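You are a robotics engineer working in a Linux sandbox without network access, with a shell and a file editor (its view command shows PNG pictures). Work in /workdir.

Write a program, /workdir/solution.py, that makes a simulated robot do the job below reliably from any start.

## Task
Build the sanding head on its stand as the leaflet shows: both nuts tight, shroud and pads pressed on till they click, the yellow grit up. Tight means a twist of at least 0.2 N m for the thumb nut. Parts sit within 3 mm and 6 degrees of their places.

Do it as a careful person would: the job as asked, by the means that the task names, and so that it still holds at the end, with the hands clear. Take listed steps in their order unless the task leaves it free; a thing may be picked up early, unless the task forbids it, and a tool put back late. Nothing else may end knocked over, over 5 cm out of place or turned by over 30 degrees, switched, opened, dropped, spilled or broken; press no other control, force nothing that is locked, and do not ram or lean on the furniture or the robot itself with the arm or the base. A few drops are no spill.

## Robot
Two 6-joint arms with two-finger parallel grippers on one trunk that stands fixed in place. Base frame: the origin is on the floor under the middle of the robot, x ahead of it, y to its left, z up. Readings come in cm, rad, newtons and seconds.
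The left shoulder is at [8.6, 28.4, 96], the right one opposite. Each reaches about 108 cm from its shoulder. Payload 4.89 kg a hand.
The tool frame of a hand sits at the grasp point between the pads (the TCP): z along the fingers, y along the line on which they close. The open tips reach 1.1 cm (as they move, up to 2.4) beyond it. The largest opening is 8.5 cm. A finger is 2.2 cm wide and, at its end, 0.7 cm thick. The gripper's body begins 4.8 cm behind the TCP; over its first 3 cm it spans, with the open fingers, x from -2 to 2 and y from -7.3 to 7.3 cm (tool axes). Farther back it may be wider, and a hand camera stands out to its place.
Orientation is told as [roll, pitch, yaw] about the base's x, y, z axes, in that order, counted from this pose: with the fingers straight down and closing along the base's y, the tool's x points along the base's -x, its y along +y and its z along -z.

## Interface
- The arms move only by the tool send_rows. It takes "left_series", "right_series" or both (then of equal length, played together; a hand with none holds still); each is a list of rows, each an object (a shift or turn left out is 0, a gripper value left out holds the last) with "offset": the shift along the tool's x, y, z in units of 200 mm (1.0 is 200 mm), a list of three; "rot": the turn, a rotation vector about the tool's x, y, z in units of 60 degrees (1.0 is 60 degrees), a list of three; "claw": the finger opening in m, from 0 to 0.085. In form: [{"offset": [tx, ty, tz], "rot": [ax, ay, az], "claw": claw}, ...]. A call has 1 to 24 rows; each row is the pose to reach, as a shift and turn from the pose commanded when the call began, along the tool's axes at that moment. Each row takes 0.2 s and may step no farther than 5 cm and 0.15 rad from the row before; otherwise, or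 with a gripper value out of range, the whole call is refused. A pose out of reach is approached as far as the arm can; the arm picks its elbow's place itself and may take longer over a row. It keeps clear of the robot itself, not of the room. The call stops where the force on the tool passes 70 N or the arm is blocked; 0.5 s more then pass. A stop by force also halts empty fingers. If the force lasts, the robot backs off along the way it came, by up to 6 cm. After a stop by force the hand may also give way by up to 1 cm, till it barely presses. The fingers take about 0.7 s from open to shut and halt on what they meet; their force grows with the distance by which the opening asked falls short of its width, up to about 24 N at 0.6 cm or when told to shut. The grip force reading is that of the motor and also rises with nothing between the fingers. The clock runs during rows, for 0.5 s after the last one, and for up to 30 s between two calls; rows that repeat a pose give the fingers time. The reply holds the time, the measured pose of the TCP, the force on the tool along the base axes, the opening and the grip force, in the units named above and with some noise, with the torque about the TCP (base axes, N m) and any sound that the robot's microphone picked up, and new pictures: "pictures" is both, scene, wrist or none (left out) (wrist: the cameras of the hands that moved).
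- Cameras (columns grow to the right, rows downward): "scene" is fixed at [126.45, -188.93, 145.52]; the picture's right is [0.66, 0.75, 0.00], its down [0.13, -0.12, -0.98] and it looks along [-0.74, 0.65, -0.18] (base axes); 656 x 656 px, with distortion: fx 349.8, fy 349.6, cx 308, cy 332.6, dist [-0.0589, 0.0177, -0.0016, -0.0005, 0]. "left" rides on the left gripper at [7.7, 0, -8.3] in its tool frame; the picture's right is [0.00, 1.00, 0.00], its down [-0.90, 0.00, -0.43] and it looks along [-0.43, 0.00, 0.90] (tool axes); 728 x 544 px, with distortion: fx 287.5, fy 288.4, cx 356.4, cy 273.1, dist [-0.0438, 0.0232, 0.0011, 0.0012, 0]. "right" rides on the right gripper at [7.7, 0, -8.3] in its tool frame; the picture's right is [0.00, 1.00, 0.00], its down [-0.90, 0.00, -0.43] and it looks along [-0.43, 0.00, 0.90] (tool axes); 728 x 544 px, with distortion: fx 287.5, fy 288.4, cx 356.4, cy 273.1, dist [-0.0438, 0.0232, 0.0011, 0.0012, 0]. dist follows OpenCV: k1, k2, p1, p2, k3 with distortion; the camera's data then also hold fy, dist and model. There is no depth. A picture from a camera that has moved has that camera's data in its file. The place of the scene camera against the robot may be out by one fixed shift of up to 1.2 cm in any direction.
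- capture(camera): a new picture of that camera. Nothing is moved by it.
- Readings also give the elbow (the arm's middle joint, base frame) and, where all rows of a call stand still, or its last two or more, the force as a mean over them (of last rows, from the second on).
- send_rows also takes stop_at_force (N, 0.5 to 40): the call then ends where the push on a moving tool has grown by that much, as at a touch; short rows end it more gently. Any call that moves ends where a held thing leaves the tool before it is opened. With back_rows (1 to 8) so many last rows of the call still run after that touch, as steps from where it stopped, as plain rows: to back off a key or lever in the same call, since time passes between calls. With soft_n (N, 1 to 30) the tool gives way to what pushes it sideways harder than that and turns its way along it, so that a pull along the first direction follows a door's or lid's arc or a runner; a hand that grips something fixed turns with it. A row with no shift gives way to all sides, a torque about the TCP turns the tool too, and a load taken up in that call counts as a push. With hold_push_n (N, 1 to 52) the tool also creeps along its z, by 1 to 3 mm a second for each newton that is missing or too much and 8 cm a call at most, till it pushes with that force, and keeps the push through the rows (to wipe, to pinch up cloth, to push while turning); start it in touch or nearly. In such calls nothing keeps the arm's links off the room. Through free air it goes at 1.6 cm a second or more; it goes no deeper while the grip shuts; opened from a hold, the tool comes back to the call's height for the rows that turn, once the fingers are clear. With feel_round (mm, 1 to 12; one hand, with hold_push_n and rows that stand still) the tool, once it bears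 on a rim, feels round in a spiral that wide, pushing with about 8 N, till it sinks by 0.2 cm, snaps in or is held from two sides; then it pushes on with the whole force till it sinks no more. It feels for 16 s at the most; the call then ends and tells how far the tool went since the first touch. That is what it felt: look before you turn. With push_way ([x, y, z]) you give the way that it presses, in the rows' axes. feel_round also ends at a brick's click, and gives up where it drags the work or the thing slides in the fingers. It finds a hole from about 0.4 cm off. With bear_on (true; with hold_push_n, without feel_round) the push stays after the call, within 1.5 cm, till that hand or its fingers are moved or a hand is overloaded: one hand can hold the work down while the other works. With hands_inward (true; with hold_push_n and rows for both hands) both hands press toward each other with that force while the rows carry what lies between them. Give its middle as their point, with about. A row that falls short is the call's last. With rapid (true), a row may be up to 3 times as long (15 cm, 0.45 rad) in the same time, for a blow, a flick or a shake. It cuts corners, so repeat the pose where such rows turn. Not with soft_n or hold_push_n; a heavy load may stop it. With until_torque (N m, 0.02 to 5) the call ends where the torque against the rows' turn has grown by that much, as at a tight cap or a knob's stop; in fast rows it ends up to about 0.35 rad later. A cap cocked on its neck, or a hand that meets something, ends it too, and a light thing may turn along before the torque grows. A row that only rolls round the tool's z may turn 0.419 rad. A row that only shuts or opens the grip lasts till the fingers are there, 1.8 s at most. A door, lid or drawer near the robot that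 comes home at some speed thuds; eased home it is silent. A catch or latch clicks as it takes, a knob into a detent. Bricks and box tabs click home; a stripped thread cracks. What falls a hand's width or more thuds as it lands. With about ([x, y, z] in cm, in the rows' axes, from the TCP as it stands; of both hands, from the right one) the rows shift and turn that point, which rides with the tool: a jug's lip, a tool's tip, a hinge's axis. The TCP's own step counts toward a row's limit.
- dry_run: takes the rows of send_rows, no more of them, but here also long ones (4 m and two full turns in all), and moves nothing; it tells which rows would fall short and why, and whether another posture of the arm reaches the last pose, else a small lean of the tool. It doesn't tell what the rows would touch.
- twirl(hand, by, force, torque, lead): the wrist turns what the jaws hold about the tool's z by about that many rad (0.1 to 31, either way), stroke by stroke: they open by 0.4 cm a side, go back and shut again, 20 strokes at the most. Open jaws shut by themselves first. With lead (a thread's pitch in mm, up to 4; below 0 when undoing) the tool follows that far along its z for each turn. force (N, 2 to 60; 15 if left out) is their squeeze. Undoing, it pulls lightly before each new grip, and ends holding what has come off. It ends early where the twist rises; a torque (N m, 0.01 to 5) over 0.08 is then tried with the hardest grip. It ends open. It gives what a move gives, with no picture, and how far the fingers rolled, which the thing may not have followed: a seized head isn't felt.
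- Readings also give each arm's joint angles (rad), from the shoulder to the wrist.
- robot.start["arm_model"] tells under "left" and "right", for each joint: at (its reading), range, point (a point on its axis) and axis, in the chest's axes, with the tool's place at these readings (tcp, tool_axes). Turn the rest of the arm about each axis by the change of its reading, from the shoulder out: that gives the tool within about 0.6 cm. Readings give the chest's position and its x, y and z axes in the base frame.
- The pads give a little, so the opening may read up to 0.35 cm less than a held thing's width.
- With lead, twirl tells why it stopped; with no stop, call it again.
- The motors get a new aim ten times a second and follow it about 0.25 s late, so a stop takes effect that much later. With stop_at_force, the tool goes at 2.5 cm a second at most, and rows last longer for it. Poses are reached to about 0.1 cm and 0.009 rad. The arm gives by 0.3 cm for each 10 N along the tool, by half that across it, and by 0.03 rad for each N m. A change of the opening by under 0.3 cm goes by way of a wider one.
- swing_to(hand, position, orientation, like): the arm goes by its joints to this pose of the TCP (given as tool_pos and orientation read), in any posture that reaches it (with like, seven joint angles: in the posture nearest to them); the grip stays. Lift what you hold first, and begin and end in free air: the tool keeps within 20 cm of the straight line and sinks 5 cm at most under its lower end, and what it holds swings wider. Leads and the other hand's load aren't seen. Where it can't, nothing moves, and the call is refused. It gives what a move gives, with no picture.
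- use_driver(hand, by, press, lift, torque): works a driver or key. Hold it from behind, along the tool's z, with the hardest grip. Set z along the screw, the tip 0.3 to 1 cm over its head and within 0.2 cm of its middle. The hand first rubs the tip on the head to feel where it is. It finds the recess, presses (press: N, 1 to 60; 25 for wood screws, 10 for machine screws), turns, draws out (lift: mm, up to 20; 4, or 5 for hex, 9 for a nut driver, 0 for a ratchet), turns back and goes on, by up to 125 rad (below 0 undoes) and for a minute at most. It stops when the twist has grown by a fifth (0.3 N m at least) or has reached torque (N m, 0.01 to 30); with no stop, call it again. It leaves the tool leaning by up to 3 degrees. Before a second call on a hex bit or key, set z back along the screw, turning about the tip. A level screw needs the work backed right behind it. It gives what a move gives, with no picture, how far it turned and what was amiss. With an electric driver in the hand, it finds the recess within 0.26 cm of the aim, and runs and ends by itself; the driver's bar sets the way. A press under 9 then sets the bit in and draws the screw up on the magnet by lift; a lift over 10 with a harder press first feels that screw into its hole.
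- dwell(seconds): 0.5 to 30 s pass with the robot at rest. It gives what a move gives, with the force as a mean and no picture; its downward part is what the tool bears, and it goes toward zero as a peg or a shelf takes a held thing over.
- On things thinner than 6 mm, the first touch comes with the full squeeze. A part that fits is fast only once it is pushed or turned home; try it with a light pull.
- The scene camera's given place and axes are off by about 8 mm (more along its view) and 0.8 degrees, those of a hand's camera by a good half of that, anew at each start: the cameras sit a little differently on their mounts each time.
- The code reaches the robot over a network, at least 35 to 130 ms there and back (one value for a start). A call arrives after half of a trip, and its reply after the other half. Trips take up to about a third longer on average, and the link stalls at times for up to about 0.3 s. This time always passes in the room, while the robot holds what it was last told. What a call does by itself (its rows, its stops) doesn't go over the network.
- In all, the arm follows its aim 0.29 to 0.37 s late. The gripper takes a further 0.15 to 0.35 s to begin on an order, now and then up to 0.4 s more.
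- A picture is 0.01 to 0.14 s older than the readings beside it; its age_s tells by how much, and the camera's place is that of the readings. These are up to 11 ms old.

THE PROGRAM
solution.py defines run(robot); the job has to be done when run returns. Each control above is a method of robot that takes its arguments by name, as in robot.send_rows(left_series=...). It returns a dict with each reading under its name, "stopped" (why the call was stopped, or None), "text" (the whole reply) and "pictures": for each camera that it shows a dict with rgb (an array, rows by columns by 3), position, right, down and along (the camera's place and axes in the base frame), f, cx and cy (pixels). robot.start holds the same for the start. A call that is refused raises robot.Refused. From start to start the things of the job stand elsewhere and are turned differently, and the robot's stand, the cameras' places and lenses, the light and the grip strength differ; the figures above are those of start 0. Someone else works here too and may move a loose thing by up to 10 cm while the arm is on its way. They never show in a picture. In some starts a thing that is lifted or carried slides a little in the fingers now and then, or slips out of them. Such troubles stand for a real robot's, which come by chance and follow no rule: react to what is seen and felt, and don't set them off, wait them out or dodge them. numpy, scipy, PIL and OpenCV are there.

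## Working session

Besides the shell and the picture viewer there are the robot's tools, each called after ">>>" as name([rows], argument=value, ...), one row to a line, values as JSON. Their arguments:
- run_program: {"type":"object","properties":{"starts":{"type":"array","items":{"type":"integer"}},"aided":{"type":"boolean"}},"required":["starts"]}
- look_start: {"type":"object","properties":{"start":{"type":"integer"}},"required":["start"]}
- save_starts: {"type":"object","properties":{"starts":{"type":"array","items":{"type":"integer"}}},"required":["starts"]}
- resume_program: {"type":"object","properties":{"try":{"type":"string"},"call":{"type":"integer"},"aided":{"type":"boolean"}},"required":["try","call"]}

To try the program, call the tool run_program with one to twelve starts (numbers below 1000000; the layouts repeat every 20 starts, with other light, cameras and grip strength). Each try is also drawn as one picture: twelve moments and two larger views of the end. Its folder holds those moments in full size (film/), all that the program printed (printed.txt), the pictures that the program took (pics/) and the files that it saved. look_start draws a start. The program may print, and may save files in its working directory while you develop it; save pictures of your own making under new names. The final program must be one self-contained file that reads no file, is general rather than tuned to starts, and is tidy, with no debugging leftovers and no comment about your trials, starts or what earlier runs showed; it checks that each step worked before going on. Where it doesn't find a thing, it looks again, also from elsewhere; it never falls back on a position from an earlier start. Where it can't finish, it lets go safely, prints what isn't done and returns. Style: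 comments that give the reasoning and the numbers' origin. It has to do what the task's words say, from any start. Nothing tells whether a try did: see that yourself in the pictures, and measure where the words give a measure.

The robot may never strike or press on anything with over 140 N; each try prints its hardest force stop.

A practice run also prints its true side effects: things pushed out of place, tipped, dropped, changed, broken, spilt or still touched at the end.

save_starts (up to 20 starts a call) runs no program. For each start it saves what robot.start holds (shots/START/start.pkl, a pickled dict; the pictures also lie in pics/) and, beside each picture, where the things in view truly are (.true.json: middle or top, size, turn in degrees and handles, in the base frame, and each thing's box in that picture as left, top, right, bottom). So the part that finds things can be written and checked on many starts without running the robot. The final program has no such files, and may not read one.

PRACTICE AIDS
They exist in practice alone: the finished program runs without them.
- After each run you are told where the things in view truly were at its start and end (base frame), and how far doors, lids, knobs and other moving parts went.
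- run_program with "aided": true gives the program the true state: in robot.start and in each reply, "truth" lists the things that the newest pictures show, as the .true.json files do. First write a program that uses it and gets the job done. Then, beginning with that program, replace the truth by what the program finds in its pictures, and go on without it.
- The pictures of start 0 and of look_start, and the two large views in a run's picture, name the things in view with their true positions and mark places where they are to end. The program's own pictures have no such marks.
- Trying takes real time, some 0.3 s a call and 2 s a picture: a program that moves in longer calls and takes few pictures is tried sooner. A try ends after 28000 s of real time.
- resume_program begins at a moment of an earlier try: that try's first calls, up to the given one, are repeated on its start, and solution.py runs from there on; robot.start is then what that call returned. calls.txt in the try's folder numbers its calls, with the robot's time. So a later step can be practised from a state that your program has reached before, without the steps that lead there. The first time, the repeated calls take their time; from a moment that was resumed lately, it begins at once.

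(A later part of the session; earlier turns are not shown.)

```bash
cd /workdir && cat src/10_geometry.py src/20_shapes.py
```

```text
import collections
import contextlib
import functools
import itertools

import cv2
import numpy as np
from scipy import ndimage
from scipy.spatial.transform import Rotation

# ----------------------------------------------------------------------------------------------
# Geometry. Lengths are cm and angles rad; a pose is a 4 x 4 matrix.
# ----------------------------------------------------------------------------------------------

UP = np.array([0.0, 0.0, 1.0])
FINGERS_DOWN = np.diag([-1.0, 1.0, -1.0])  # the tool's axes at the orientation [0, 0, 0]
HANDS = ("left", "right")


def unit(v):
    return np.asarray(v, float) / (np.linalg.norm(v) + 1e-12)


def turn(vector):
    return cv2.Rodrigues(np.asarray(vector, float))[0]


def turn_vector(matrix):
    return Rotation.from_matrix(matrix[:3, :3]).as_rotvec()


def pose(rotation=np.eye(3), place=(0, 0, 0)):
    result = np.eye(4)
    result[:3, :3], result[:3, 3] = rotation, place
    return result


def shift(x, y, z):
    return pose(place=(x, y, z))


def spin(angle):
    return pose(turn(UP * angle))


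def inverse(a):
    return pose(a[:3, :3].T, -a[:3, :3].T @ a[:3, 3])


def carry(a, points):
    return np.asarray(points, float) @ a[:3, :3].T + a[:3, 3]


def moved(a, by):
    return pose(a[:3, :3], a[:3, 3] + by)


def about(point, rotation, by):
    """The motion that turns about a point and then shifts."""
    return pose(rotation, point - rotation @ point + by)


def nudged(a, step):
    """The pose after a shift step[:3] and a turn step[3:], both in its own axes."""
    return a @ pose(turn(step[3:]), step[:3])


def angle_between(a, b):
    return float(np.arccos(np.clip(unit(a) @ unit(b), -1, 1)))


def turn_onto(a, b):
    """The shortest turn that takes the direction a to b."""
    axis = np.cross(a, b)
    if np.linalg.norm(axis) < 1e-9:
        axis = np.cross(a, [0.6, 0.8, 0.01])
    return turn(unit(axis) * angle_between(a, b))


def heading(a):
    return float(np.arctan2(a[1, 0], a[0, 0]))


def lean(a):
    return angle_between(a[:3, 2], UP)


def gap_between(a, b):
    """Distance and angle between two poses."""
    return np.linalg.norm(a[:3, 3] - b[:3, 3]), np.linalg.norm(turn_vector(a[:3, :3].T @ b[:3, :3]))


def between(a, b, part):
    rotation = a[:3, :3] @ turn(part * turn_vector(a[:3, :3].T @ b[:3, :3]))
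    return pose(rotation, a[:3, 3] + part * (b[:3, 3] - a[:3, 3]))


class Box:
    """It lies between two corners, in axes that are turned about z by `angle`."""

    def __init__(self, low, high, angle=0.0):
        self.low, self.high, self.axes = np.array(low, float), np.array(high, float), turn(UP * angle)

    def span(self, origins, ways, grow):
        """Where rays enter and leave the solid, which is grown by `grow` all round."""
        origins, ways = origins @ self.axes, ways @ self.axes
        ways = np.where(np.abs(ways) < 1e-9, 1e-9, ways)
        a, b = (self.low - grow - origins) / ways, (self.high + grow - origins) / ways
        return np.minimum(a, b).max(1), np.maximum(a, b).min(1)

    def distance(self, points):
        out = np.abs(points @ self.axes - (self.low + self.high) / 2) - (self.high - self.low) / 2
        return np.linalg.norm(np.maximum(out, 0), axis=-1) + np.minimum(out.max(-1), 0)

    def surface(self, pitch):
        axes = [np.linspace(a, b, int(np.ceil((b - a) / pitch)) + 1) for a, b in zip(self.low, self.high)]
        grid = np.stack(np.meshgrid(*axes), -1).reshape(-1, 3) @ self.axes.T
        return grid[self.distance(grid) > -1e-6]


class Cylinder:
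    """Its axis is parallel to z and passes through (x, 0)."""

    def __init__(self, radius, bottom, top, x=0.0):
        self.radius, self.bottom, self.top, self.axis = radius, bottom, top, np.array([x, 0.0])

    def span(self, origins, ways, grow):
        o, w = origins[:, :2] - self.axis, ways[:, :2]
        a, b = (w * w).sum(1) + 1e-12, (o * w).sum(1)
        square = b * b - a * ((o * o).sum(1) - (self.radius + grow) ** 2)
        root = np.where(square > 0, np.sqrt(np.abs(square)), -1e3)
        rise = np.where(np.abs(ways[:, 2]) < 1e-9, 1e-9, ways[:, 2])
        low, high = (self.bottom - grow - origins[:, 2]) / rise, (self.top + grow - origins[:, 2]) / rise
        return (np.maximum((-b - root) / a, np.minimum(low, high)),
                np.minimum((-b + root) / a, np.maximum(low, high)))

    def distance(self, points):
        side = np.linalg.norm(points[..., :2] - self.axis, axis=-1) - self.radius
        end = np.maximum(self.bottom - points[..., 2], points[..., 2] - self.top)
        return np.hypot(np.maximum(side, 0), np.maximum(end, 0)) + np.minimum(np.maximum(side, end), 0)

    def surface(self, pitch):
        angles = np.linspace(0, 2 * np.pi, 4 * int(np.ceil(1.6 * self.radius / pitch) + 1), endpoint=False)
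        heights = np.linspace(self.bottom, self.top, int(np.ceil((self.top - self.bottom) / pitch)) + 1)
        return np.array([[self.axis[0] + self.radius * np.cos(a), self.radius * np.sin(a), z]
                         for a in angles for z in heights])


# ----------------------------------------------------------------------------------------------
# The things of the job. Outer sizes are those of the kit; the details were measured in close-up
# pictures. Each shape has its origin under its middle and z up, as it sits in the finished head.
# ----------------------------------------------------------------------------------------------

def slab(length, width, bottom, top):
    return Box((-length / 2, -width / 2, bottom), (length / 2, width / 2, top))


def both(radius, bottom, top, x):
    return [Cylinder(radius, bottom, top, side * x) for side in (1, -1)]


def line_samples(a, b, pitch, faces):
    """Rows of point, direction, the normals of the two faces that meet there, and the length stood for."""
    length = np.linalg.norm(b - a)
    count = max(2, int(round(length / pitch)))
    points = a + (np.arange(count)[:, None] + 0.5) / count * (b - a)
    return np.c_[points, np.tile(np.r_[unit(b - a), np.ravel(faces), length / count], (count, 1))]


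def edge_samples(solid, pitch, hollow=False):
    if isinstance(solid, Box):
        corners = np.array(list(itertools.product(*zip(solid.low, solid.high))))
        return [line_samples(solid.axes @ a, solid.axes @ b, pitch, (solid.axes * np.where(a == solid.low, -1, 1)).T[a == b])
                for a, b in itertools.combinations(corners, 2) if (a != b).sum() == 1]
    length = 2 * np.pi * solid.radius
    count = max(12, int(round(length / pitch)))
    angles = np.arange(count) * 2 * np.pi / count
    radial = np.c_[np.cos(angles), np.sin(angles), np.zeros(count)]
    return [np.c_[np.r_[solid.axis, z] + solid.radius * radial, np.cross(UP, radial), -radial if hollow else radial,
                  np.tile(np.r_[end, length / count], (count, 1))] for z, end in ((solid.bottom, -UP), (solid.top, UP))]


class Shape:
    """Solids with their colours, and the holes through them.

    `round` shapes look alike however they are turned about z, the others after half a turn.
    `either_way` shapes are the same upside down. `marks` are the colours to search it by.
    """

    def __init__(self, name, coloured, holes=(), pitch=0.5, bevel=0.0, round=False, either_way=False, hull=None,
                 marks=None):
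        self.name, self.holes, self.pitch, self.bevel = name, list(holes), pitch, bevel
        self.round, self.either_way = round, either_way
        self.solids = [solid for _, solids in coloured for solid in solids]
        self.colours = [colour for colour, solids in coloured for _ in solids]
        self.hull, self.marks = hull or self.solids, marks or self.colours
        self.skin = np.vstack([solid.surface(2 * pitch) for solid in self.hull])
        self.height = self.skin[:, 2].max()
        self.middle = (self.skin.min(0) + self.skin.max(0)) / 2
        self.reach = np.linalg.norm(self.skin - self.middle, axis=1).max()
        self.edges = np.vstack([samples for solid in self.solids + self.holes
                                for samples in edge_samples(solid, pitch, solid in self.holes)])

    def core(self):
        """Points spread through the shape's material."""
        points = np.vstack([solid.surface(self.pitch) for solid, colour in zip(self.solids, self.colours)
                            if colour in self.marks])
        points = points[np.random.default_rng(0).permutation(len(points))[:80]]
        return points if self.holes and self.round else self.middle + 0.9 * (points - self.middle)

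    def halo(self, rotation):
        """Points that ring the turned shape as it is seen from above, a little way off it."""
        points = np.random.default_rng(0).uniform(self.skin.min(0) - 2, self.skin.max(0) + 2, (3000, 3))
        points = points[np.abs(self.distance(points) - 0.9 - 0.04 * self.reach) < 0.3]
        upward = np.tile(rotation[2], (len(points), 1))
        spans = [solid.span(points, upward, 0.6) for solid in self.hull]
        return points[~np.any([leave > enter for enter, leave in spans], axis=0)][:60]

    def outline(self, eye):
        """The edges that show from `eye`, as rows of point, direction, length and weight.

        A rounded edge shows a little inside the sharp one. Creases between two lit faces are
        blurred by their rounding and count less than contours; at a grazing face they are left out.
        """
        samples = [self.edges]
        for solid in self.solids:
            if isinstance(solid, Cylinder) and solid.top - solid.bottom > 0.6:
                way = eye[:2] - solid.axis
                if np.hypot(*way) > 1.5 * solid.radius:
                    half = np.arccos(solid.radius / np.hypot(*way))
                    for angle in np.arctan2(way[1], way[0]) + np.array([half, -half]):
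                        radial = np.array([np.cos(angle), np.sin(angle), 0])
                        foot = np.r_[solid.axis, 0] + solid.radius * radial
                        samples.append(line_samples(foot + UP * solid.bottom, foot + UP * solid.top, self.pitch,
                                                    (radial, np.zeros(3))))
        samples = np.vstack(samples)
        points, along, first, second, lengths = np.split(samples[~self.hides(samples[:, :3], eye, -0.02)],
                                                         (3, 6, 9, 12), axis=1)
        across = np.cross(along, eye - points)
        across /= np.linalg.norm(across, axis=1, keepdims=True) + 1e-9
        sight, corner = np.cross(across, along), first + second
        facing = np.minimum((first * sight).sum(1), (second * sight).sum(1))[:, None]
        across *= np.sign((across * corner).sum(1, keepdims=True))
        points = points + self.bevel * (np.where(facing > 0.01, corner / np.sqrt(2), across) - corner)
        weights = np.where(facing > 0.01, 0.3, 1)
        return np.c_[points, along, lengths, weights][(facing[:, 0] <= 0.01) | (facing[:, 0] > 0.25)]

    def hides(self, points, eye, grow):
        """Which points the shape hides from `eye` (all in its own frame)."""
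        ways = eye - points
        hidden = np.zeros(len(points), bool)
        bores = [hole.span(points, ways, 0.03) for hole in self.holes]
        for solid in self.solids:
            enter, leave = solid.span(points, ways, grow)
            enter, leave = np.maximum(enter, 0), np.minimum(leave, 1)
            blocked = leave > enter
            for bore_enter, bore_leave in bores:
                blocked &= (bore_enter > enter) | (bore_leave < leave)
            hidden |= blocked
        return hidden

    def cast(self, eye, rays):
        """For each ray from `eye`: how far along it the shape is met, and which solid (-1 for none)."""
        origins = np.broadcast_to(eye, rays.shape)
        depth, met = np.full(len(rays), np.inf), np.full(len(rays), -1)
        bores = [hole.span(origins, rays, 0.01) for hole in self.holes]
        for index, solid in enumerate(self.solids):
            enter, leave = solid.span(origins, rays, 0)
            for bore_enter, bore_leave in bores:
                enter = np.where((bore_enter <= enter) & (enter < bore_leave), bore_leave, enter)
            nearer = (0 < enter) & (enter < leave) & (enter < depth)
            depth[nearer], met[nearer] = enter[nearer], index
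        return depth, met

    def distance(self, points):
        return np.min([solid.distance(points) for solid in self.hull], axis=0)


STUD = 6.5  # from the head's axis to each stud
STAND = Shape("stand", [("slate", [slab(17, 10, 0, 1.15)]),
                        ("metal", [Cylinder(3.18, 1.15, 3.95)] + both(0.39, 3.95, 5.0, 1.8))], bevel=0.3, marks=["slate"])
PLATE = Shape("adapter plate", [("metal", [slab(16, 5, 0, 1.2)] + both(0.38, 1.2, 5.7, STUD))],
              both(0.45, 0, 1.2, 1.8))
BUFFER = Shape("rubber buffer", [("orange", [Cylinder(1.09, 0, 2.2)])], [Cylinder(0.46, 0, 2.2)],
               pitch=0.2, bevel=0.06, round=True, either_way=True)
MOTOR = Shape("air motor", [("dark", [slab(16, 3.6, 1.8, 2.6), Cylinder(2.88, 0, 7.25)]),
                            ("metal", [Cylinder(2.66, 7.25, 7.8), Cylinder(0.8, 7.8, 9.85),
                                       slab(1.25, 0.5, 9.85, 10.8)])], both(0.49, 1.8, 2.6, STUD))
NUT = Shape("thumb nut", [("brass", [Cylinder(1.245, 0.55, 1.6), Cylinder(0.85, 0, 0.55)])], [Cylinder(0.43, 0, 1.6)],
            pitch=0.2, round=True)
BLADES = [Box((1.18, -0.08, 0.2), (2.27, 0.08, 1.3), angle) for angle in np.arange(12) * np.pi / 6]
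FAN = Shape("dust fan", [("metal", [Cylinder(2.27, 0, 0.2), Cylinder(1.18, 0.2, 1.3), *BLADES])],
            [Cylinder(0.85, 0, 1.3)], pitch=0.35, round=True, hull=[Cylinder(2.28, 0, 1.3)])
SHROUD = Shape("dust shroud", [("navy", [Cylinder(2.95, 0, 2.6)])], [Cylinder(2.74, 0, 2.6)],
               pitch=0.35, round=True, either_way=True)
BACKING = Shape("backing pad", [("red", [slab(10, 5.8, 0, 1.15)]), ("dark", [slab(10, 5.8, 1.15, 1.5)])])
ABRASIVE = Shape("abrasive pad", [("metal", [slab(9.8, 5.6, 0, 0.9)]), ("yellow", [slab(10, 5.8, 0.9, 1.0)])])

BOARD_THICKNESS = 1.2
BOARD = Shape("board", [("wood", [slab(58, 26, -BOARD_THICKNESS, 0)])], pitch=2)  # in the stand's first pose
BOARD_WITH_MARGIN = Shape("board", [("wood", [slab(58.6, 26.6, -BOARD_THICKNESS, 0)])], pitch=2)
# The leaflet is an A3 card that leans back on a prop; its origin is the middle of its lower edge.
LEAFLET_LEAN = pose(turn([np.radians(60), 0, 0]), (0, 0, 0.6))  # from the bench's top
LEAFLET = Shape("leaflet", [("paper", [Box((-21, 0, -0.1), (21, 29.7, 0))])], pitch=1.5,
                hull=[Box((-21, 0, -0.7), (21, 30, 0)), Box((-21, 8, -8), (21, 26, 0))])
LEAFLET_ANYWHERE = Shape("leaflet", [("paper", [Box((-45, 0, -8), (45, 30, 0))])], pitch=4)  # shunned till it is found
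LEAFLET_FOOT = Shape("leaflet", [("paper", [Box((-21, 0, -0.1), (21, 5, 0))])], pitch=1.0)  # the part seen against wood


def tip_reach(opening):
    """How far the fingertips reach beyond the TCP: they swing on 5.75 cm links, 1.1 cm when fully open."""
    return np.sqrt(5.75 ** 2 - (opening / 2 - 0.55) ** 2) - 3.3


def hand_at(opening):
    return hand_shape(round(float(opening), 1))


@functools.lru_cache(maxsize=None)
def hand_shape(opening):
    """The gripper in its tool frame, measured in side views from the other hand's camera."""
    inner, tip = opening / 2, tip_reach(opening)
    solids = [Box((-1.5, -2.4, -6.3), (1.5, 2.4, -4.8)), Box((-2.0, -4.2, -10), (2.0, 4.2, -6.3))]
    unseen = [Cylinder(3.9, -20, -10), Box((3, -1.5, -12.5), (9.7, 1.5, -8.45)), Box((-5.6, -1.5, -12), (-3, 1.5, -8.2))]
    knuckle = (inner + 2.5, tip - 5.0)
    middle = (0.5 * knuckle[0] + 3.1, tip - 7.2)
    for depth, y0, y1, z0, z1 in ((1.1, inner, inner + 0.7, tip - 3.8, tip),
                                  (0.8, inner + 0.7, inner + 1.35, tip - 3.8, tip - 0.6),
                                  (1.4, inner, inner + 1.6, tip - 5.9, tip - 3.7),
                                  (0.9, inner + 1.6, knuckle[0] + 0.65, tip - 6, tip - 4.35),
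                                  (1.95, min(inner, 0.5 * inner + 0.4), inner + 1.2, -7.7, tip - 5.3),
                                  (0.9, inner + 1.2, max(middle[0], knuckle[0]) + 0.8, tip - 7.6, tip - 6),
                                  (0.9, 2, 7.0, tip - 10.2, tip - 7.6)):
        solids += [Box((-depth, y0, z0), (depth, y1, z1)), Box((-depth, -y1, z0), (depth, -y0, z1))]
    return Shape("hand", [("dark", solids)], pitch=0.9, hull=solids + unseen)


class Thing:
    """A shape with its pose in the base frame."""

    def __init__(self, shape, at, quality=1.0):
        self.shape, self.at, self.quality = shape, at, quality

    @property
    def middle(self):
        return carry(self.at, self.shape.middle)

    def turned(self, rotation, by=(0, 0, 0)):
        """Its pose after a turn about its middle and a shift, both in the base axes."""
        return about(self.middle, rotation, by) @ self.at

    def distance(self, points):
        return self.shape.distance(carry(inverse(self.at), points))


class Held(Thing):
    """A part with its pose in the tool frame, and its width between the pads."""

    def __init__(self, shape, at, width):
        super().__init__(shape, at)
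        self.width = width


# Each part's width between the pads, the thickness of its body, the height of the middle of the
# faces that the pads grip, and that of the fingertips in a straight grip: as low as the part's seat
# lets them be. Let go at a lean under `topple`, it falls upright; that is short of the lean at
# which its centre of mass passes over the edge of its foot.
Handling = collections.namedtuple("Handling", "width thickness band tips topple")
HANDLING = {PLATE: Handling(5.0, 1.2, 0.6, 0.25, 1.15), BUFFER: Handling(2.2, 2.2, 1.1, 0.6, 0.45),
            MOTOR: Handling(5.8, 7.8, 5.3, 4.6, 0.3), NUT: Handling(2.55, 1.6, 1.05, 0.55, 0.45),
            FAN: Handling(4.5, 1.3, 0.65, 0.2, 1.25), SHROUD: Handling(5.95, 2.6, 1.3, 0.7, 0.8),
            BACKING: Handling(5.8, 1.5, 0.75, 0.25, 1.25), ABRASIVE: Handling(5.8, 1.0, 0.5, 0.2, 1.3)}
JAW_PLAY = 1.5  # the jaws open this much wider than the part


def standoff(shape):
    """From this far back along the fingers, their tips are well above the part."""
    return max(4.5, shape.height - HANDLING[shape].tips + 1.5)


def slide_room(shape):
    """How far the part can slide down in a straight grip before it is out of it."""
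    return HANDLING[shape].thickness - HANDLING[shape].tips
```

```bash
cd /workdir && cat src/40_arm.py
```

```text
# ----------------------------------------------------------------------------------------------
# The arms: kinematics, clearance, paths
# ----------------------------------------------------------------------------------------------

SIGHT = unit([-0.2, 0, 1])  # in the tool's axes: through the middle of the picture's part above the fingers


class Trouble(Exception):
    """A move or a step didn't work out; the caller looks again and retries."""


class NoPath(Trouble):
    """A move couldn't be planned; nothing has moved."""


class Kinematics:
    """Closed-form kinematics of one arm in the posture it starts in (elbow up, wrist forward).

    A posture is (swing of the base, reach and height of the wrist, pitch, side lean, roll).
    Straight lines between two postures stay within reach and within the roll joint's range.
    """

    def __init__(self, model, chest):
        points, axes = np.array(model["point"]), np.array(model["axis"])
        side = axes[1]
        flat = points - np.outer(points @ side, side)
        self.base = chest + points[0]
        self.upper, self.fore = np.linalg.norm(flat[3] - flat[1]), np.linalg.norm(flat[4] - flat[3])
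        self.offset = (points[5] - points[0]) @ side
        self.wrist = abs((points[6] - points[5]) @ axes[5])
        self.tool = abs((np.array(model["tcp"]) - points[5]) @ axes[6])
        self.roll_limit = model["range"][6][1] - 0.08
        # The arm's model holds to 0.6 cm, and a straight elbow follows rows badly.
        self.stretch_limit = self.upper + self.fore - 0.7

    def posture(self, tools):
        tools = np.asarray(tools)
        along = tools[..., :3, 2]
        centre = tools[..., :3, 3] - self.tool * along - self.base
        radius = np.maximum(np.hypot(centre[..., 0], centre[..., 1]), abs(self.offset) + 1)
        swing = np.arctan2(centre[..., 1], centre[..., 0]) - np.arcsin(self.offset / radius)
        ahead, side = self._axes(swing)
        pitch = np.arctan2((along * ahead).sum(-1), -along[..., 2])
        link = np.cos(pitch)[..., None] * ahead + np.sin(pitch)[..., None] * UP
        wrist = centre - self.wrist * link
        x = tools[..., :3, 0]
        roll = np.arctan2((x * np.cross(along, link)).sum(-1), -(x * link).sum(-1))
        return np.stack([swing, (wrist * ahead).sum(-1), wrist[..., 2], pitch,
                         np.arcsin(np.clip((along * side).sum(-1), -1, 1)), roll], -1)

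    @staticmethod
    def _axes(swing):
        zero = np.zeros_like(swing)
        return np.stack([np.cos(swing), np.sin(swing), zero], -1), np.stack([-np.sin(swing), np.cos(swing), zero], -1)

    def _chain(self, postures):
        swing, reach, height, pitch, side_lean, roll = (postures[..., i, None] for i in range(6))
        ahead, side = self._axes(swing[..., 0])
        link = np.cos(pitch) * ahead + np.sin(pitch) * UP
        along = np.cos(side_lean) * np.cross(side, link) + np.sin(side_lean) * side
        x = -np.cos(roll) * link + np.sin(roll) * np.cross(along, link)
        return ahead, side, link, along, x, self.base + reach * ahead + height * UP

    def tool_pose(self, postures):
        _, side, link, along, x, wrist = self._chain(postures)
        tools = np.zeros(postures.shape[:-1] + (4, 4))
        tools[..., :3, 0], tools[..., :3, 1], tools[..., :3, 2], tools[..., 3, 3] = x, np.cross(along, x), along, 1
        tools[..., :3, 3] = wrist + self.offset * side + self.wrist * link + self.tool * along
        return tools

    def links(self, postures):
        """Points along the forearm and the wrist housings, which are 4 cm in radius."""
        ahead, side, link, along, _, wrist = self._chain(postures)
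        stretch = self.stretch(postures)[..., None]
        rise = np.arctan2(postures[..., 2:3], postures[..., 1:2]) + np.arccos(np.clip(
            (self.upper ** 2 + stretch ** 2 - self.fore ** 2) / (2 * self.upper * stretch), -1, 1))
        elbow = self.base + self.upper * (np.cos(rise) * ahead + np.sin(rise) * UP)
        inner = wrist + self.offset * side
        centre = inner + self.wrist * link
        stretches = ((elbow, wrist, 10), (wrist - 0.2 * self.offset * side, inner, 5),
                     (inner - 2 * link, centre, 4), (centre - 2 * along, centre + 8 * along, 4))
        return np.stack([a + (b - a) * t for a, b, n in stretches for t in np.linspace(0, 1, n)], -2)

    @staticmethod
    def stretch(postures):
        return np.hypot(postures[..., 1], postures[..., 2])

    def reaches(self, postures):
        """The limits on pitch, lean and reach keep the hand off the forearm and the trunk."""
        return ((self.stretch(postures) < self.stretch_limit) & (postures[..., 1] > 17)
                & (postures[..., 3] > -0.9) & (postures[..., 3] < 1.3) & (np.abs(postures[..., 4]) < 1.05)
                & (np.abs(postures[..., 5]) < self.roll_limit))


class Room:
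    """What a hand has to keep clear of: the bench, the things on it and the other arm."""

    LINK_RADIUS = 4.6

    def __init__(self, bench_height=-np.inf, things=(), other_arm=None):
        self.bench_height, self.things, self.other_arm = bench_height, things, other_arm

    def distance(self, points, within=4.0):
        """Distance from each point to the nearest thing, capped at `within`."""
        flat = points.reshape(-1, 3)
        result = np.minimum(flat[:, 2] - self.bench_height, within)
        for thing in self.things:
            offset = flat - thing.middle
            near = np.einsum("ij,ij->i", offset, offset) < (thing.shape.reach + within) ** 2
            if near.any():
                result[near] = np.minimum(result[near], thing.distance(flat[near]))
        return result.reshape(points.shape[:-1])

    def body_clearance(self, tools, body):
        """Least clearance, for each tool pose, of points that ride with the tool."""
        return self.distance(body @ tools[:, :3, :3].transpose(0, 2, 1) + tools[:, None, :3, 3]).min(1)

    def link_clearance(self, kinematics, postures):
        links = kinematics.links(postures)
        room = self.distance(links, 4 + self.LINK_RADIUS).min(1) - self.LINK_RADIUS
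        hand = np.concatenate([links, kinematics.tool_pose(postures)[:, None, :3, 3]], 1)
        # Hands with their cameras are up to 10 cm in radius; 19 cm between the arms' lines leaves room.
        arms = np.linalg.norm(hand[:, :, None] - self.other_arm, axis=-1).min((1, 2)) - 19
        return np.minimum(room, arms)


class Arm:
    """One arm. Beside the measured pose it keeps the commanded one, from which rows count."""

    def __init__(self, robot, hand, sounds):
        self.robot, self.hand, self.reading = robot, hand, robot.start
        self.kinematics = Kinematics(robot.start["arm_model"][hand], np.array(robot.start["chest position"]))
        self.commanded = self.measured
        self.sounds = sounds
        self.held = None
        self.camera = Camera(robot.start["pictures"][hand], self.measured)
        self.home = pose(FINGERS_DOWN, (38, 52 if hand == "left" else -52, 108))  # out of the other arm's way

    def read(self, name):
        return np.array(self.reading[f"{self.hand}_{name}"], float)

    @property
    def measured(self):
        return pose(Rotation.from_euler("xyz", self.read("orientation")).as_matrix() @ FINGERS_DOWN,
                    self.read("tool_pos"))

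    @property
    def opening(self):
        return float(self.read("finger_gap"))

    @property
    def posture(self):
        return self.kinematics.posture(self.commanded)

    def spine(self, tool):
        return np.vstack([self.kinematics.links(self.kinematics.posture(tool)), tool[:3, 3]])

    @property
    def load(self):
        """What the hand holds, in the base frame."""
        return Thing(self.held.shape, self.measured @ self.held.at)

    def grips(self, width):
        """The pads give by up to 0.35 cm."""
        return -0.45 < self.opening - width < 0.3

    def body(self, opening=None):
        """Surface points of the hand and of what it holds, in the tool frame.

        A part that can slide down by more than a path's margin also counts as having done so.
        """
        points = [hand_at(self.opening if opening is None else opening).skin]
        if self.held:
            slides = {0, max(slide_room(self.held.shape) - 1.3, 0)}
            points += [carry(self.held.at, self.held.shape.skin) + (0, 0, slide) for slide in slides]
        return np.vstack(points)

    def send(self, tools, openings=None, bound=False, **options):
        """One call of send_rows through these tool poses. Returns why it stopped, or None.

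        `bound` tells that the hand isn't free to reach its aim, since it grips something fitted.
        """
        rows = []
        for i, tool in enumerate(tools):
            step = inverse(self.commanded) @ tool
            rows.append({"offset": (step[:3, 3] / 20).tolist(), "rot": (turn_vector(step) / (np.pi / 3)).tolist()})
            if openings is not None:
                rows[-1]["claw"] = float(np.clip(np.broadcast_to(openings, len(tools))[i], 0, 8.5)) / 100
        self.reading = self.robot.send_rows(**{f"{self.hand}_series": rows}, **options)
        if self.reading.get("heard"):
            self.sounds.append(str(self.reading["heard"]))
        # The joints stick up to 0.1 cm off their aim, and more after a long move. Counting the next
        # rows from near the measured pose takes most of that out without chasing its scatter.
        # A bound hand would only wind up its force that way.
        self.commanded = between(tools[-1], self.measured, 1 if self.reading["stopped"] else 0 if bound else 0.7)
        return self.reading["stopped"]

    def follow(self, tools, opening=None, **options):
        for first in range(0, len(tools), 24):
            stopped = self.send(tools[first:first + 24], opening, **options)
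            if stopped:
                return stopped
        return None

    def line(self, goal, step=4.0, opening=None, **options):
        """A straight move at `step` cm a row."""
        start = self.commanded
        distance, angle = gap_between(start, goal)
        count = max(1, int(np.ceil(max(distance / step, angle / 0.13))))
        return self.follow([between(start, goal, (i + 1) / count) for i in range(count)], opening, **options)

    def set_opening(self, opening):
        self.send([self.commanded], opening)

    def rest(self):
        """Stand still till fingers that are on their way have come to a halt."""
        self.send([self.commanded] * 4)

    def aimed(self, rotation, target, distance):
        """The tool pose, so turned, that has the target in full view at that distance from the camera."""
        return pose(rotation, target - rotation @ (self.camera.mount[:3, 3] + distance * SIGHT))

    def look(self):
        return View(self.camera, self.robot.capture(camera=self.hand)["pictures"][self.hand], self.opening)

    def rows_between(self, a, b):
        """Postures from a to b in steps that keep within a row's limits of 5 cm and 0.15 rad."""
        parts = np.linspace(0, 1, 9)[:, None]
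        tools = self.kinematics.tool_pose(a + parts * (b - a))
        distance = np.linalg.norm(np.diff(tools[:, :3, 3], axis=0), axis=1).max()
        cosine = (np.einsum("nij,nij->n", tools[1:, :3, :3], tools[:-1, :3, :3]).min() - 1) / 2
        count = max(1, int(np.ceil(8 * max(distance / 4.6, np.arccos(min(cosine, 1)) / 0.135))))
        return a + np.linspace(0, 1, count + 1)[1:, None] * (b - a)

    def clearance(self, room, postures, body):
        tools = self.kinematics.tool_pose(postures)
        return np.minimum(room.body_clearance(tools, body), room.link_clearance(self.kinematics, postures))

    def raised(self, posture, rise):
        """The posture `rise` higher, drawn in where the arm would otherwise be too short."""
        result = posture + [0, 0, rise, 0, 0, 0]
        limit = self.kinematics.stretch_limit - 0.3
        result[1] = min(result[1], np.sqrt(max(limit ** 2 - result[2] ** 2, 400)))
        return result

    def effort(self, legs):
        """A path's length in rows. A load is best carried low, where it can't fall far, so its height counts too."""
        places = self.kinematics.tool_pose(np.vstack([self.posture, *legs]))[:, :3, 3]
        heights = (places[1:, 2] + places[:-1, 2]) / 2 - places[:, 2].min()
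        return len(places) + len(legs) + 0.1 * bool(self.held) * heights @ np.hypot(*np.diff(places[:, :2], axis=0).T)

    def plan(self, goal, room, body, margin):
        """The legs of the best clear path among a family of lifts and detours, or None.

        The margin covers the corners that the lagging arm cuts. Straight above its ends, a path
        may be as near to things as they are.
        """
        start, end = self.posture, self.kinematics.posture(goal)
        ends = self.clearance(room, np.array([start, end]), body)
        paths = [[start, end]]
        for rise in (3, 6, 10, 15, 21):
            up, over = self.raised(start, rise), self.raised(end, rise)
            top = max(start[2], end[2]) + rise - 3
            level = [self.raised(p, top - p[2]) for p in (start, end)]
            paths += [[start, up, end], [start, over, end], [start, up, over, end], [start, *level, end]]
            near = (level[0] + level[1]) / 2
            near[1] = min(start[1], end[1], 60) - 15
            turned = [np.r_[level[i][:3], level[1 - i][3:]] for i in (0, 1)]
            paths += [[start, level[0], near, level[1], end], [start, level[0], turned[0], level[1], end],
                      [start, level[0], turned[1], level[1], end]]
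            for part, low in itertools.product((0.8, 0.65, 0.5, 0.35), (2, 5)) if self.held else ():
                beside = start + part * (end - start)
                corners = [self.raised(beside, height - beside[2]) for height in (start[2] + low, over[2] - 3)]
                paths.append([start, self.raised(start, low), *corners, self.raised(end, rise - 3), end])
        paths = [[b for a, b in zip([None] + path, path) if a is None or np.abs(a - b).max() > 1e-6] for path in paths]
        legs = [[self.rows_between(a, b) for a, b in zip(path, path[1:])] or [end[None]] for path in paths]
        for index in np.argsort([self.effort(path) for path in legs], kind="stable"):
            rows = np.vstack([start] + legs[index])
            probes = np.vstack([rows[1:], (rows[1:] + rows[:-1]) / 2])
            tools, needed = self.kinematics.tool_pose(probes), np.full(len(probes), margin)
            for tool, room_there in zip(self.kinematics.tool_pose(np.array([start, end])), ends):
                swept = (tools - tool) @ [[8, 0], [0, 0], [-8, 0], [1, 1]]  # the camera's way and the TCP's
                needed = np.minimum(needed, room_there - 0.1 + 0.25 * np.linalg.norm(swept[:, :2], axis=1).max(1))
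            if (self.clearance(room, probes, body) >= needed).all():
                return legs[index]
        return None

    def travel(self, goal, room, opening=None):
        """Go to the goal by a clear path and come to rest there."""
        body = self.body() if opening is None else np.vstack([self.body(), self.body(opening)])
        legs = self.plan(goal, room, body, 1.8) or self.plan(goal, room, body, 1.0)
        if legs is None:
            raise NoPath(f"no clear path for the {self.hand} hand")
        # Each leg's last row is repeated, so that the arm catches up before it turns off or takes a picture.
        rows = np.vstack([np.vstack([leg, leg[-1]]) for leg in legs])
        stopped = self.follow(list(self.kinematics.tool_pose(rows)), opening)
        distance, angle = gap_between(self.measured, goal)
        if stopped or distance > 1 or angle > 0.06:
            raise Trouble(f"the {self.hand} hand didn't arrive: {stopped or 'it fell short'}")
```

```bash
cd /workdir && cat src/50_grips.py
```

```text
# ----------------------------------------------------------------------------------------------
# Choosing a hand, a grip and a place
# ----------------------------------------------------------------------------------------------

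Grip = collections.namedtuple("Grip", "tool width cost")
TILTS = [np.eye(3)] + [turn(tilt * np.array([np.cos(way), np.sin(way), 0]))
                       for tilt in (0.3, 0.6, 0.9) for way in np.arange(8) * np.pi / 4]


def grip_frame(part):
    """The part's pose; a round part's is turned about its axis so that y is level."""
    axis = part.at[:3, 2]
    if not part.shape.round:
        return part.at
    way = np.arctan2(axis[1], axis[0]) * (np.hypot(*axis[:2]) > 0.15)
    return pose(turn_onto(UP, axis) @ turn(UP * way), part.at[:3, 3])


def grip_headings(shape):
    return np.arange(24) * np.pi / 12 if shape.round or shape is MOTOR else (0, np.pi)


def straight_grips(part):
    """The grips with the fingers along the part's axis, in which it can be fitted."""
    width, tips = HANDLING[part.shape].width, HANDLING[part.shape].tips
    # With the motor's ears across the pads, the camera looks down through one of their holes.
    return [Grip(grip_frame(part) @ spin(yaw) @ pose(FINGERS_DOWN, UP * (tips + rise + tip_reach(width))), width,
                 2 * rise + 0.5 * abs(np.sin(yaw)) * (part.shape is MOTOR))
            for yaw in grip_headings(part.shape) for rise in (0, 0.2) if lean(part.at) < np.pi / 3]


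def pinches(part):
    """The lines on which the pads can close on the part: a frame with y along each, the width there, and a cost."""
    width, thickness, band = HANDLING[part.shape][:3]
    frame = grip_frame(part)
    for x, yaw in itertools.product((0,) if part.shape.round or part.shape is MOTOR else (0, 3, -3),
                                    grip_headings(part.shape)):
        yield frame @ shift(x, 0, band) @ spin(yaw), width, 0.2 * abs(x)
    if part.shape is not MOTOR:  # through its thickness, near the rim
        for way, side in itertools.product(np.arange(4) * np.pi / 2, (1, -1)):
            yield (frame @ spin(way) @ pose(turn([side * np.pi / 2, 0, 0]), (max(width / 2 - 1.2, 0), 0, thickness / 2)),
                   thickness, 0.6)


def any_grips(part, room):
    """Grips from all sides, to right a part or to fetch it. The fingers go as deep as the room lets them."""
    rises = np.arange(0, 1.9, 0.15)[:, None]
    for frame, width, cost in pinches(part):
        slope = abs(frame[2, 1])
        if slope > 0.6:  # pads on such a slope push the part away as they close
            continue
        corners = np.array([(x, side * (opening / 2 + y), tip_reach(opening)) for x in (1.1, 0, -1.1) for y in (0, 0.7)
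                            for side in (1, -1) for opening in (width, width + JAW_PLAY)])
        for pitch in np.radians(np.arange(0, 360, 10)):
            tool = frame @ pose(turn([0, pitch, 0]) @ FINGERS_DOWN) @ shift(0, 0, 1.1 - tip_reach(width))
            if tool[2, 2] < -0.45:
                steps = rises * unit(tool[2, :3] * (1, 0, 1))  # upward in the pads' plane
                # The pads, 2.2 cm wide, have to cover the line still.
                fit = ((room.distance(carry(tool, corners + steps[:, None])).min(1) > 0.15)
                       & (np.abs(steps[:, 0]) < 0.95) & (steps[:, 2] > -0.95))
                if fit.any():
                    grip = tool @ shift(*steps[fit.argmax()])
                    outcome = releases(Held(part.shape, inverse(grip) @ part.at, width))[0][0]
                    yield Grip(grip, width, cost + 2 * slope + 0.6 * rises[fit.argmax(), 0] + outcome)


# How a hand may lean when it sets a part down: pitched about the line between the pads, or rolled.
RELEASE_TURNS = np.array([turn(np.radians(way)) @ FINGERS_DOWN for way in
                          [(0, pitch, 0) for pitch in range(-70, 71, 10)] + [(roll, 0, 0) for roll in (-45, -25, 25, 45)]])


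def releases(held):
    """Ways to let go of the part over a level surface, the best first: a cost, the hand's turn and its height.

    Best is to stand it upright, or leaning so little that it falls upright. A hand can turn it by
    little more than 90 degrees, so one that is upside down may have to lie on its side first.
    """
    upward = RELEASE_TURNS[:, 2]
    part = -(carry(held.at, held.shape.skin) @ upward.T).min(0)
    heights = np.maximum(part, 0.15 - (hand_at(held.width).skin @ upward.T).min(0))
    cosines = np.clip(upward @ held.at[:3, 2], -1, 1)
    leans = np.arccos(np.abs(cosines) if held.shape.either_way else cosines)
    costs = np.select([leans < HANDLING[held.shape].topple, np.abs(leans - np.pi / 2) < 0.12], [2.5 * leans, 5], 8 + leans / 2)
    costs += 1.5 * (heights - part)  # where the hand meets the surface first, the part falls the rest
    return [(costs[i], RELEASE_TURNS[i], heights[i]) for i in np.argsort(costs)]


def likeness(a, b):
    """How much two grips have in common at one place: 1 for the line between the pads, 1 for the way in."""
    across, along = np.arccos(np.minimum(np.abs((a[:3, 1:3] * b[:3, 1:3]).sum(0)), 1))
    return (max(1 - across, 0) + max(1 - 2 * along, 0)) * (gap_between(a, b)[0] < 3)


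class Planner:
    """Rates tool poses by reach and clearance, and picks the best."""

    def __init__(self, bench, arms):
        self.bench, self.arms = bench, arms
        self.active = arms[0]  # the arm at work; it goes home before the other one begins

    def room(self, arm, but=None, floor=0.0):
        """What the arm has to keep clear of; `floor` raises the bench, for loose parts that may have been moved."""
        other, = (other for other in self.arms if other is not arm)
        return Room(self.bench.height + floor, [Thing(BOARD_WITH_MARGIN, self.bench.board.at), *self.bench.things(but)],
                    other.spine(other.home if other is self.active else other.commanded))

    def appraise(self, arm, tools, width, but=None, back=4.0, twists=(0,), least=0.05, shut=False):
        """The cost of gripping or letting go at each of the poses; infinite where it can't be done.

        The open fingers have to pass the part `but`; fingers that stay `shut` may touch it.
        """
        stations = [spin(twist) for twist in twists] + [shift(0, 0, -way) for way in (back / 3, 2 * back / 3, back)]
        postures = arm.kinematics.posture(tools[:, None] @ stations)
        costs = np.where(arm.kinematics.reaches(postures).all(1), 0.0, np.inf)
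        leans = np.arccos(np.clip(-tools[:, 2, 2], -1, 1))
        costs += (0.7 * leans * (1 + leans) + 0.06 * np.abs(postures[:, 0, 5]) ** 2
                  + 0.08 * np.maximum(arm.kinematics.stretch(postures[:, -1]) - arm.kinematics.stretch_limit + 8, 0))
        room, opened = self.room(arm, but), hand_at(0 if shut else width + JAW_PLAY).skin
        body = np.vstack([opened, hand_at(width).skin[hand_at(width).skin[:, 2] > -2]])
        # The bench and the head are known to 0.1 cm, and the fingertips have to come that near. The
        # other things are known less well, and any room to spare is welcome.
        sure = [thing for thing in room.things if thing.shape is BOARD_WITH_MARGIN or thing in self.bench.head]
        close, loose = Room(self.bench.height, sure), Room(things=[thing for thing in room.things if thing not in sure])
        for i, station in enumerate(stations):
            live = np.flatnonzero(costs < np.inf)
            if len(live):
                near, spare = (space.body_clearance(tools[live] @ station, body) for space in (close, loose))
                links = room.link_clearance(arm.kinematics, postures[live, i])
                clear = (near > least) & (spare > 0.3) & (links > 0.5)
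                if but and i < 2 and not shut:
                    clear &= Room(things=[but]).body_clearance(tools[live] @ station, opened) > 0.1
                tightness = np.maximum(1.5 - spare, 0) + 0.3 * np.maximum(3.5 - links, 0)
                costs[live] += np.where(clear, 2 * tightness / len(stations), np.inf)
        return costs

    def best_place(self, arm, held, places, but=None, roll=None):
        """The cost and the tool pose of the best of the places for a part that is held like this."""
        tools, costs, back = places(held)
        postures = arm.kinematics.posture(tools)
        costs = costs + 0.15 * np.abs(postures[:, 5] - (arm.posture[5] if roll is None else roll))
        costs[~arm.kinematics.reaches(postures) | (tools[:, 2, 2] > -0.3)] = np.inf
        # A part already in hand may sit a little deeper than planned; the stop by force takes care of that.
        least = -0.25 if held is arm.held else 0.05
        for batch in np.array_split(np.argsort(costs), 1 + len(costs) // 40):
            totals = costs[batch] + self.appraise(arm, tools[batch], held.width, but, back, least=least)
            if totals.min() < np.inf or costs[batch].max() == np.inf:
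                break
        return totals.min(), tools[batch[totals.argmin()]]

    def best_grip(self, part, straight, places, shunned=()):
        """The arm and the grip with which to take the part to one of the places, or None."""
        grips = straight_grips(part) if straight else list(any_grips(part, self.room(self.active, part)))
        options = []
        for arm, width in itertools.product(self.arms, {grip.width for grip in grips}):
            group = [grip for grip in grips if grip.width == width]
            costs = self.appraise(arm, np.array([grip.tool for grip in group]), width, part, standoff(part.shape))
            for cost, grip in zip(costs, group):
                failures = np.array([likeness(grip.tool, failed) for failed in shunned if cost < np.inf])
                if cost < np.inf and (failures > 1.8).sum() < 3:  # the same grip gets three tries
                    cost += 1.5 * failures.sum()
                    cost += 0.15 * gap_between(arm.commanded, grip.tool)[1] if arm is self.active else 0.8
                    options.append((cost + grip.cost, arm, grip))
        best, least = None, np.inf
        for rank, (cost, arm, grip) in enumerate(sorted(options, key=lambda option: option[0])[:80]):
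            if cost >= least or best and rank > 24:
                break
            held = Held(part.shape, inverse(grip.tool) @ part.at, grip.width)
            cost += self.best_place(arm, held, places, part, arm.kinematics.posture(grip.tool)[5])[0]
            if cost < least:
                best, least = (arm, grip), cost
        return best

    def rests(self, part):
        """Free places on the board for the part. Like all places, they are a function of how it is held.

        That gives the tool poses, their costs, and how far the hand has to be able to draw back.
        """
        grid = np.array([(u, v, 0) for u in range(-25, 26, 2) for v in range(-9, 10, 2)])
        spots = carry(self.bench.board.at, grid)
        others = Room(things=self.bench.things(but=part))
        free = np.minimum(others.distance(spots + UP, 14), min(part.shape.reach, 6) + 6) - 0.04 * np.hypot(*spots[:, :2].T)
        chosen = []
        for i in np.argsort(-free):
            if len(chosen) < 4 and all(np.linalg.norm(grid[i] - grid[j]) > 7 for j in chosen):
                chosen.append(i)

        def places(held):
            tools, costs = [], []
            for (cost, leaning, height), yaw, i in itertools.product(releases(held)[:6], np.arange(12) * np.pi / 6, chosen):
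                rotation = turn(UP * yaw) @ leaning
                tools.append(pose(rotation, spots[i] - rotation @ held.middle * (1, 1, 0) + UP * height))
                costs.append(cost + 0.3 * (free[chosen[0]] - free[i]))
            clear = others.body_clearance(np.array(tools), carry(held.at, held.shape.skin[::5])) > 1.2
            return np.array(tools), np.where(clear, costs, np.inf), 4.0
        return places

    def best_shove(self, part, shunned=()):
        """For a part that can't be gripped: the arm, and its shut fingers' poses before and after a push, or None.

        The push should take the part to where there is room above it, and nearer if it is far.
        """
        room, skin = self.room(self.active, part), carry(part.at, part.shape.skin)
        hand, merits = hand_at(0).skin, {}
        for angle, length in itertools.product(np.arange(24) * np.pi / 12, (2.5, 5)):
            way = turn(UP * angle)[:, 0]
            end = part.middle + way * length
            u, v, _ = carry(inverse(self.bench.board.at), end)
            blocked = room.distance(skin + 0.4 * UP + np.linspace(0.5, length, 5)[:, None, None] * way).min() < -0.1
            if not blocked and abs(u) < 42 and v > -17:  # it stays well on the bench
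                headroom = Room(things=room.things).distance(end + UP * np.arange(2.5, 10)[:, None], 8) / np.arange(2.5, 10) ** 0.3
                merits[angle, length] = headroom.min() - 0.5 * max(np.hypot(*end[:2]) - 82, 0) + 0.1 * length
        for angle, length in sorted(merits, key=merits.get, reverse=True):
            way, tools = turn(UP * angle)[:, 0], []
            for tilt, yaw, height in itertools.product(TILTS, angle + np.arange(4) * np.pi / 2, (0.3, 0.8, 1.5)):
                rotation = tilt @ turn(UP * yaw) @ FINGERS_DOWN
                points = hand @ rotation.T
                lowest = points[points[:, 2].argsort()[:8]]
                tool = pose(rotation, np.r_[part.middle[:2] - lowest[:, :2].mean(0), skin[:, 2].min() + height - lowest[0, 2]])
                if height < 0.7 * np.ptp(skin[:, 2]):
                    while (gap := part.distance(points + tool[:3, 3]).min()) < 0.5:
                        tool[:3, 3] -= way * (0.7 - gap)
                    tools.append(tool)
            starts, push = np.array(tools), pose(place=way * (length + 0.6) / 2)
            starts = starts[[all(gap_between(start, failed)[0] > 1 for failed in shunned) for start in starts]]
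            costs = np.array([self.appraise(arm, starts, 0, shut=True) for arm in self.arms])
            for arm, row in zip(self.arms, costs):
                live = np.flatnonzero(row < np.inf)
                row[live] += sum(self.appraise(arm, by @ starts[live], 0, part, shut=True) for by in (push, push @ push))
            if (costs < np.inf).any():
                side, i = np.unravel_index(costs.argmin(), costs.shape)
                return self.arms[side], starts[i], push @ push @ starts[i]
        return None

    def vantage(self, arm, target, distance, near, eyes):
        """Clear tool poses from which the arm's camera sees the target, with their costs, the best first.

        They should be close to the pose `near`, and see the target from other sides than `eyes` did.
        """
        rotations = [tilt @ turn(UP * yaw) @ FINGERS_DOWN for tilt in TILTS for yaw in np.arange(12) * np.pi / 6]
        tools = np.array([arm.aimed(rotation, target, distance) for rotation in rotations])
        postures, room = arm.kinematics.posture(tools), self.room(arm, floor=3)
        sights = tools[:, :3, :3] @ SIGHT
        costs = (0.4 * np.abs(postures - arm.kinematics.posture(near))[:, 3:].sum(1) + 2 * (1 + sights[:, 2])
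                 + sum(4 * np.maximum(0.5 - np.arccos(np.clip(sights @ unit(target - eye), -1, 1)), 0) for eye in eyes))
        # The line of sight mustn't pass through anything but what lies at the target.
        lines = target - sights[:, None] * np.arange(4, distance)[:, None]
        around = Room(things=[thing for thing in room.things if thing.distance(target[None])[0] > 0.5])
        costs += 3 * (around.distance(lines).min(1) < 0.8)
        order = [i for i in np.argsort(costs) if arm.kinematics.reaches(postures[i])][:60]
        clear = arm.clearance(room, postures[order], arm.body()) > 2 if order else []
        return [(costs[i], tools[i]) for i, free in zip(order, clear) if free]
```

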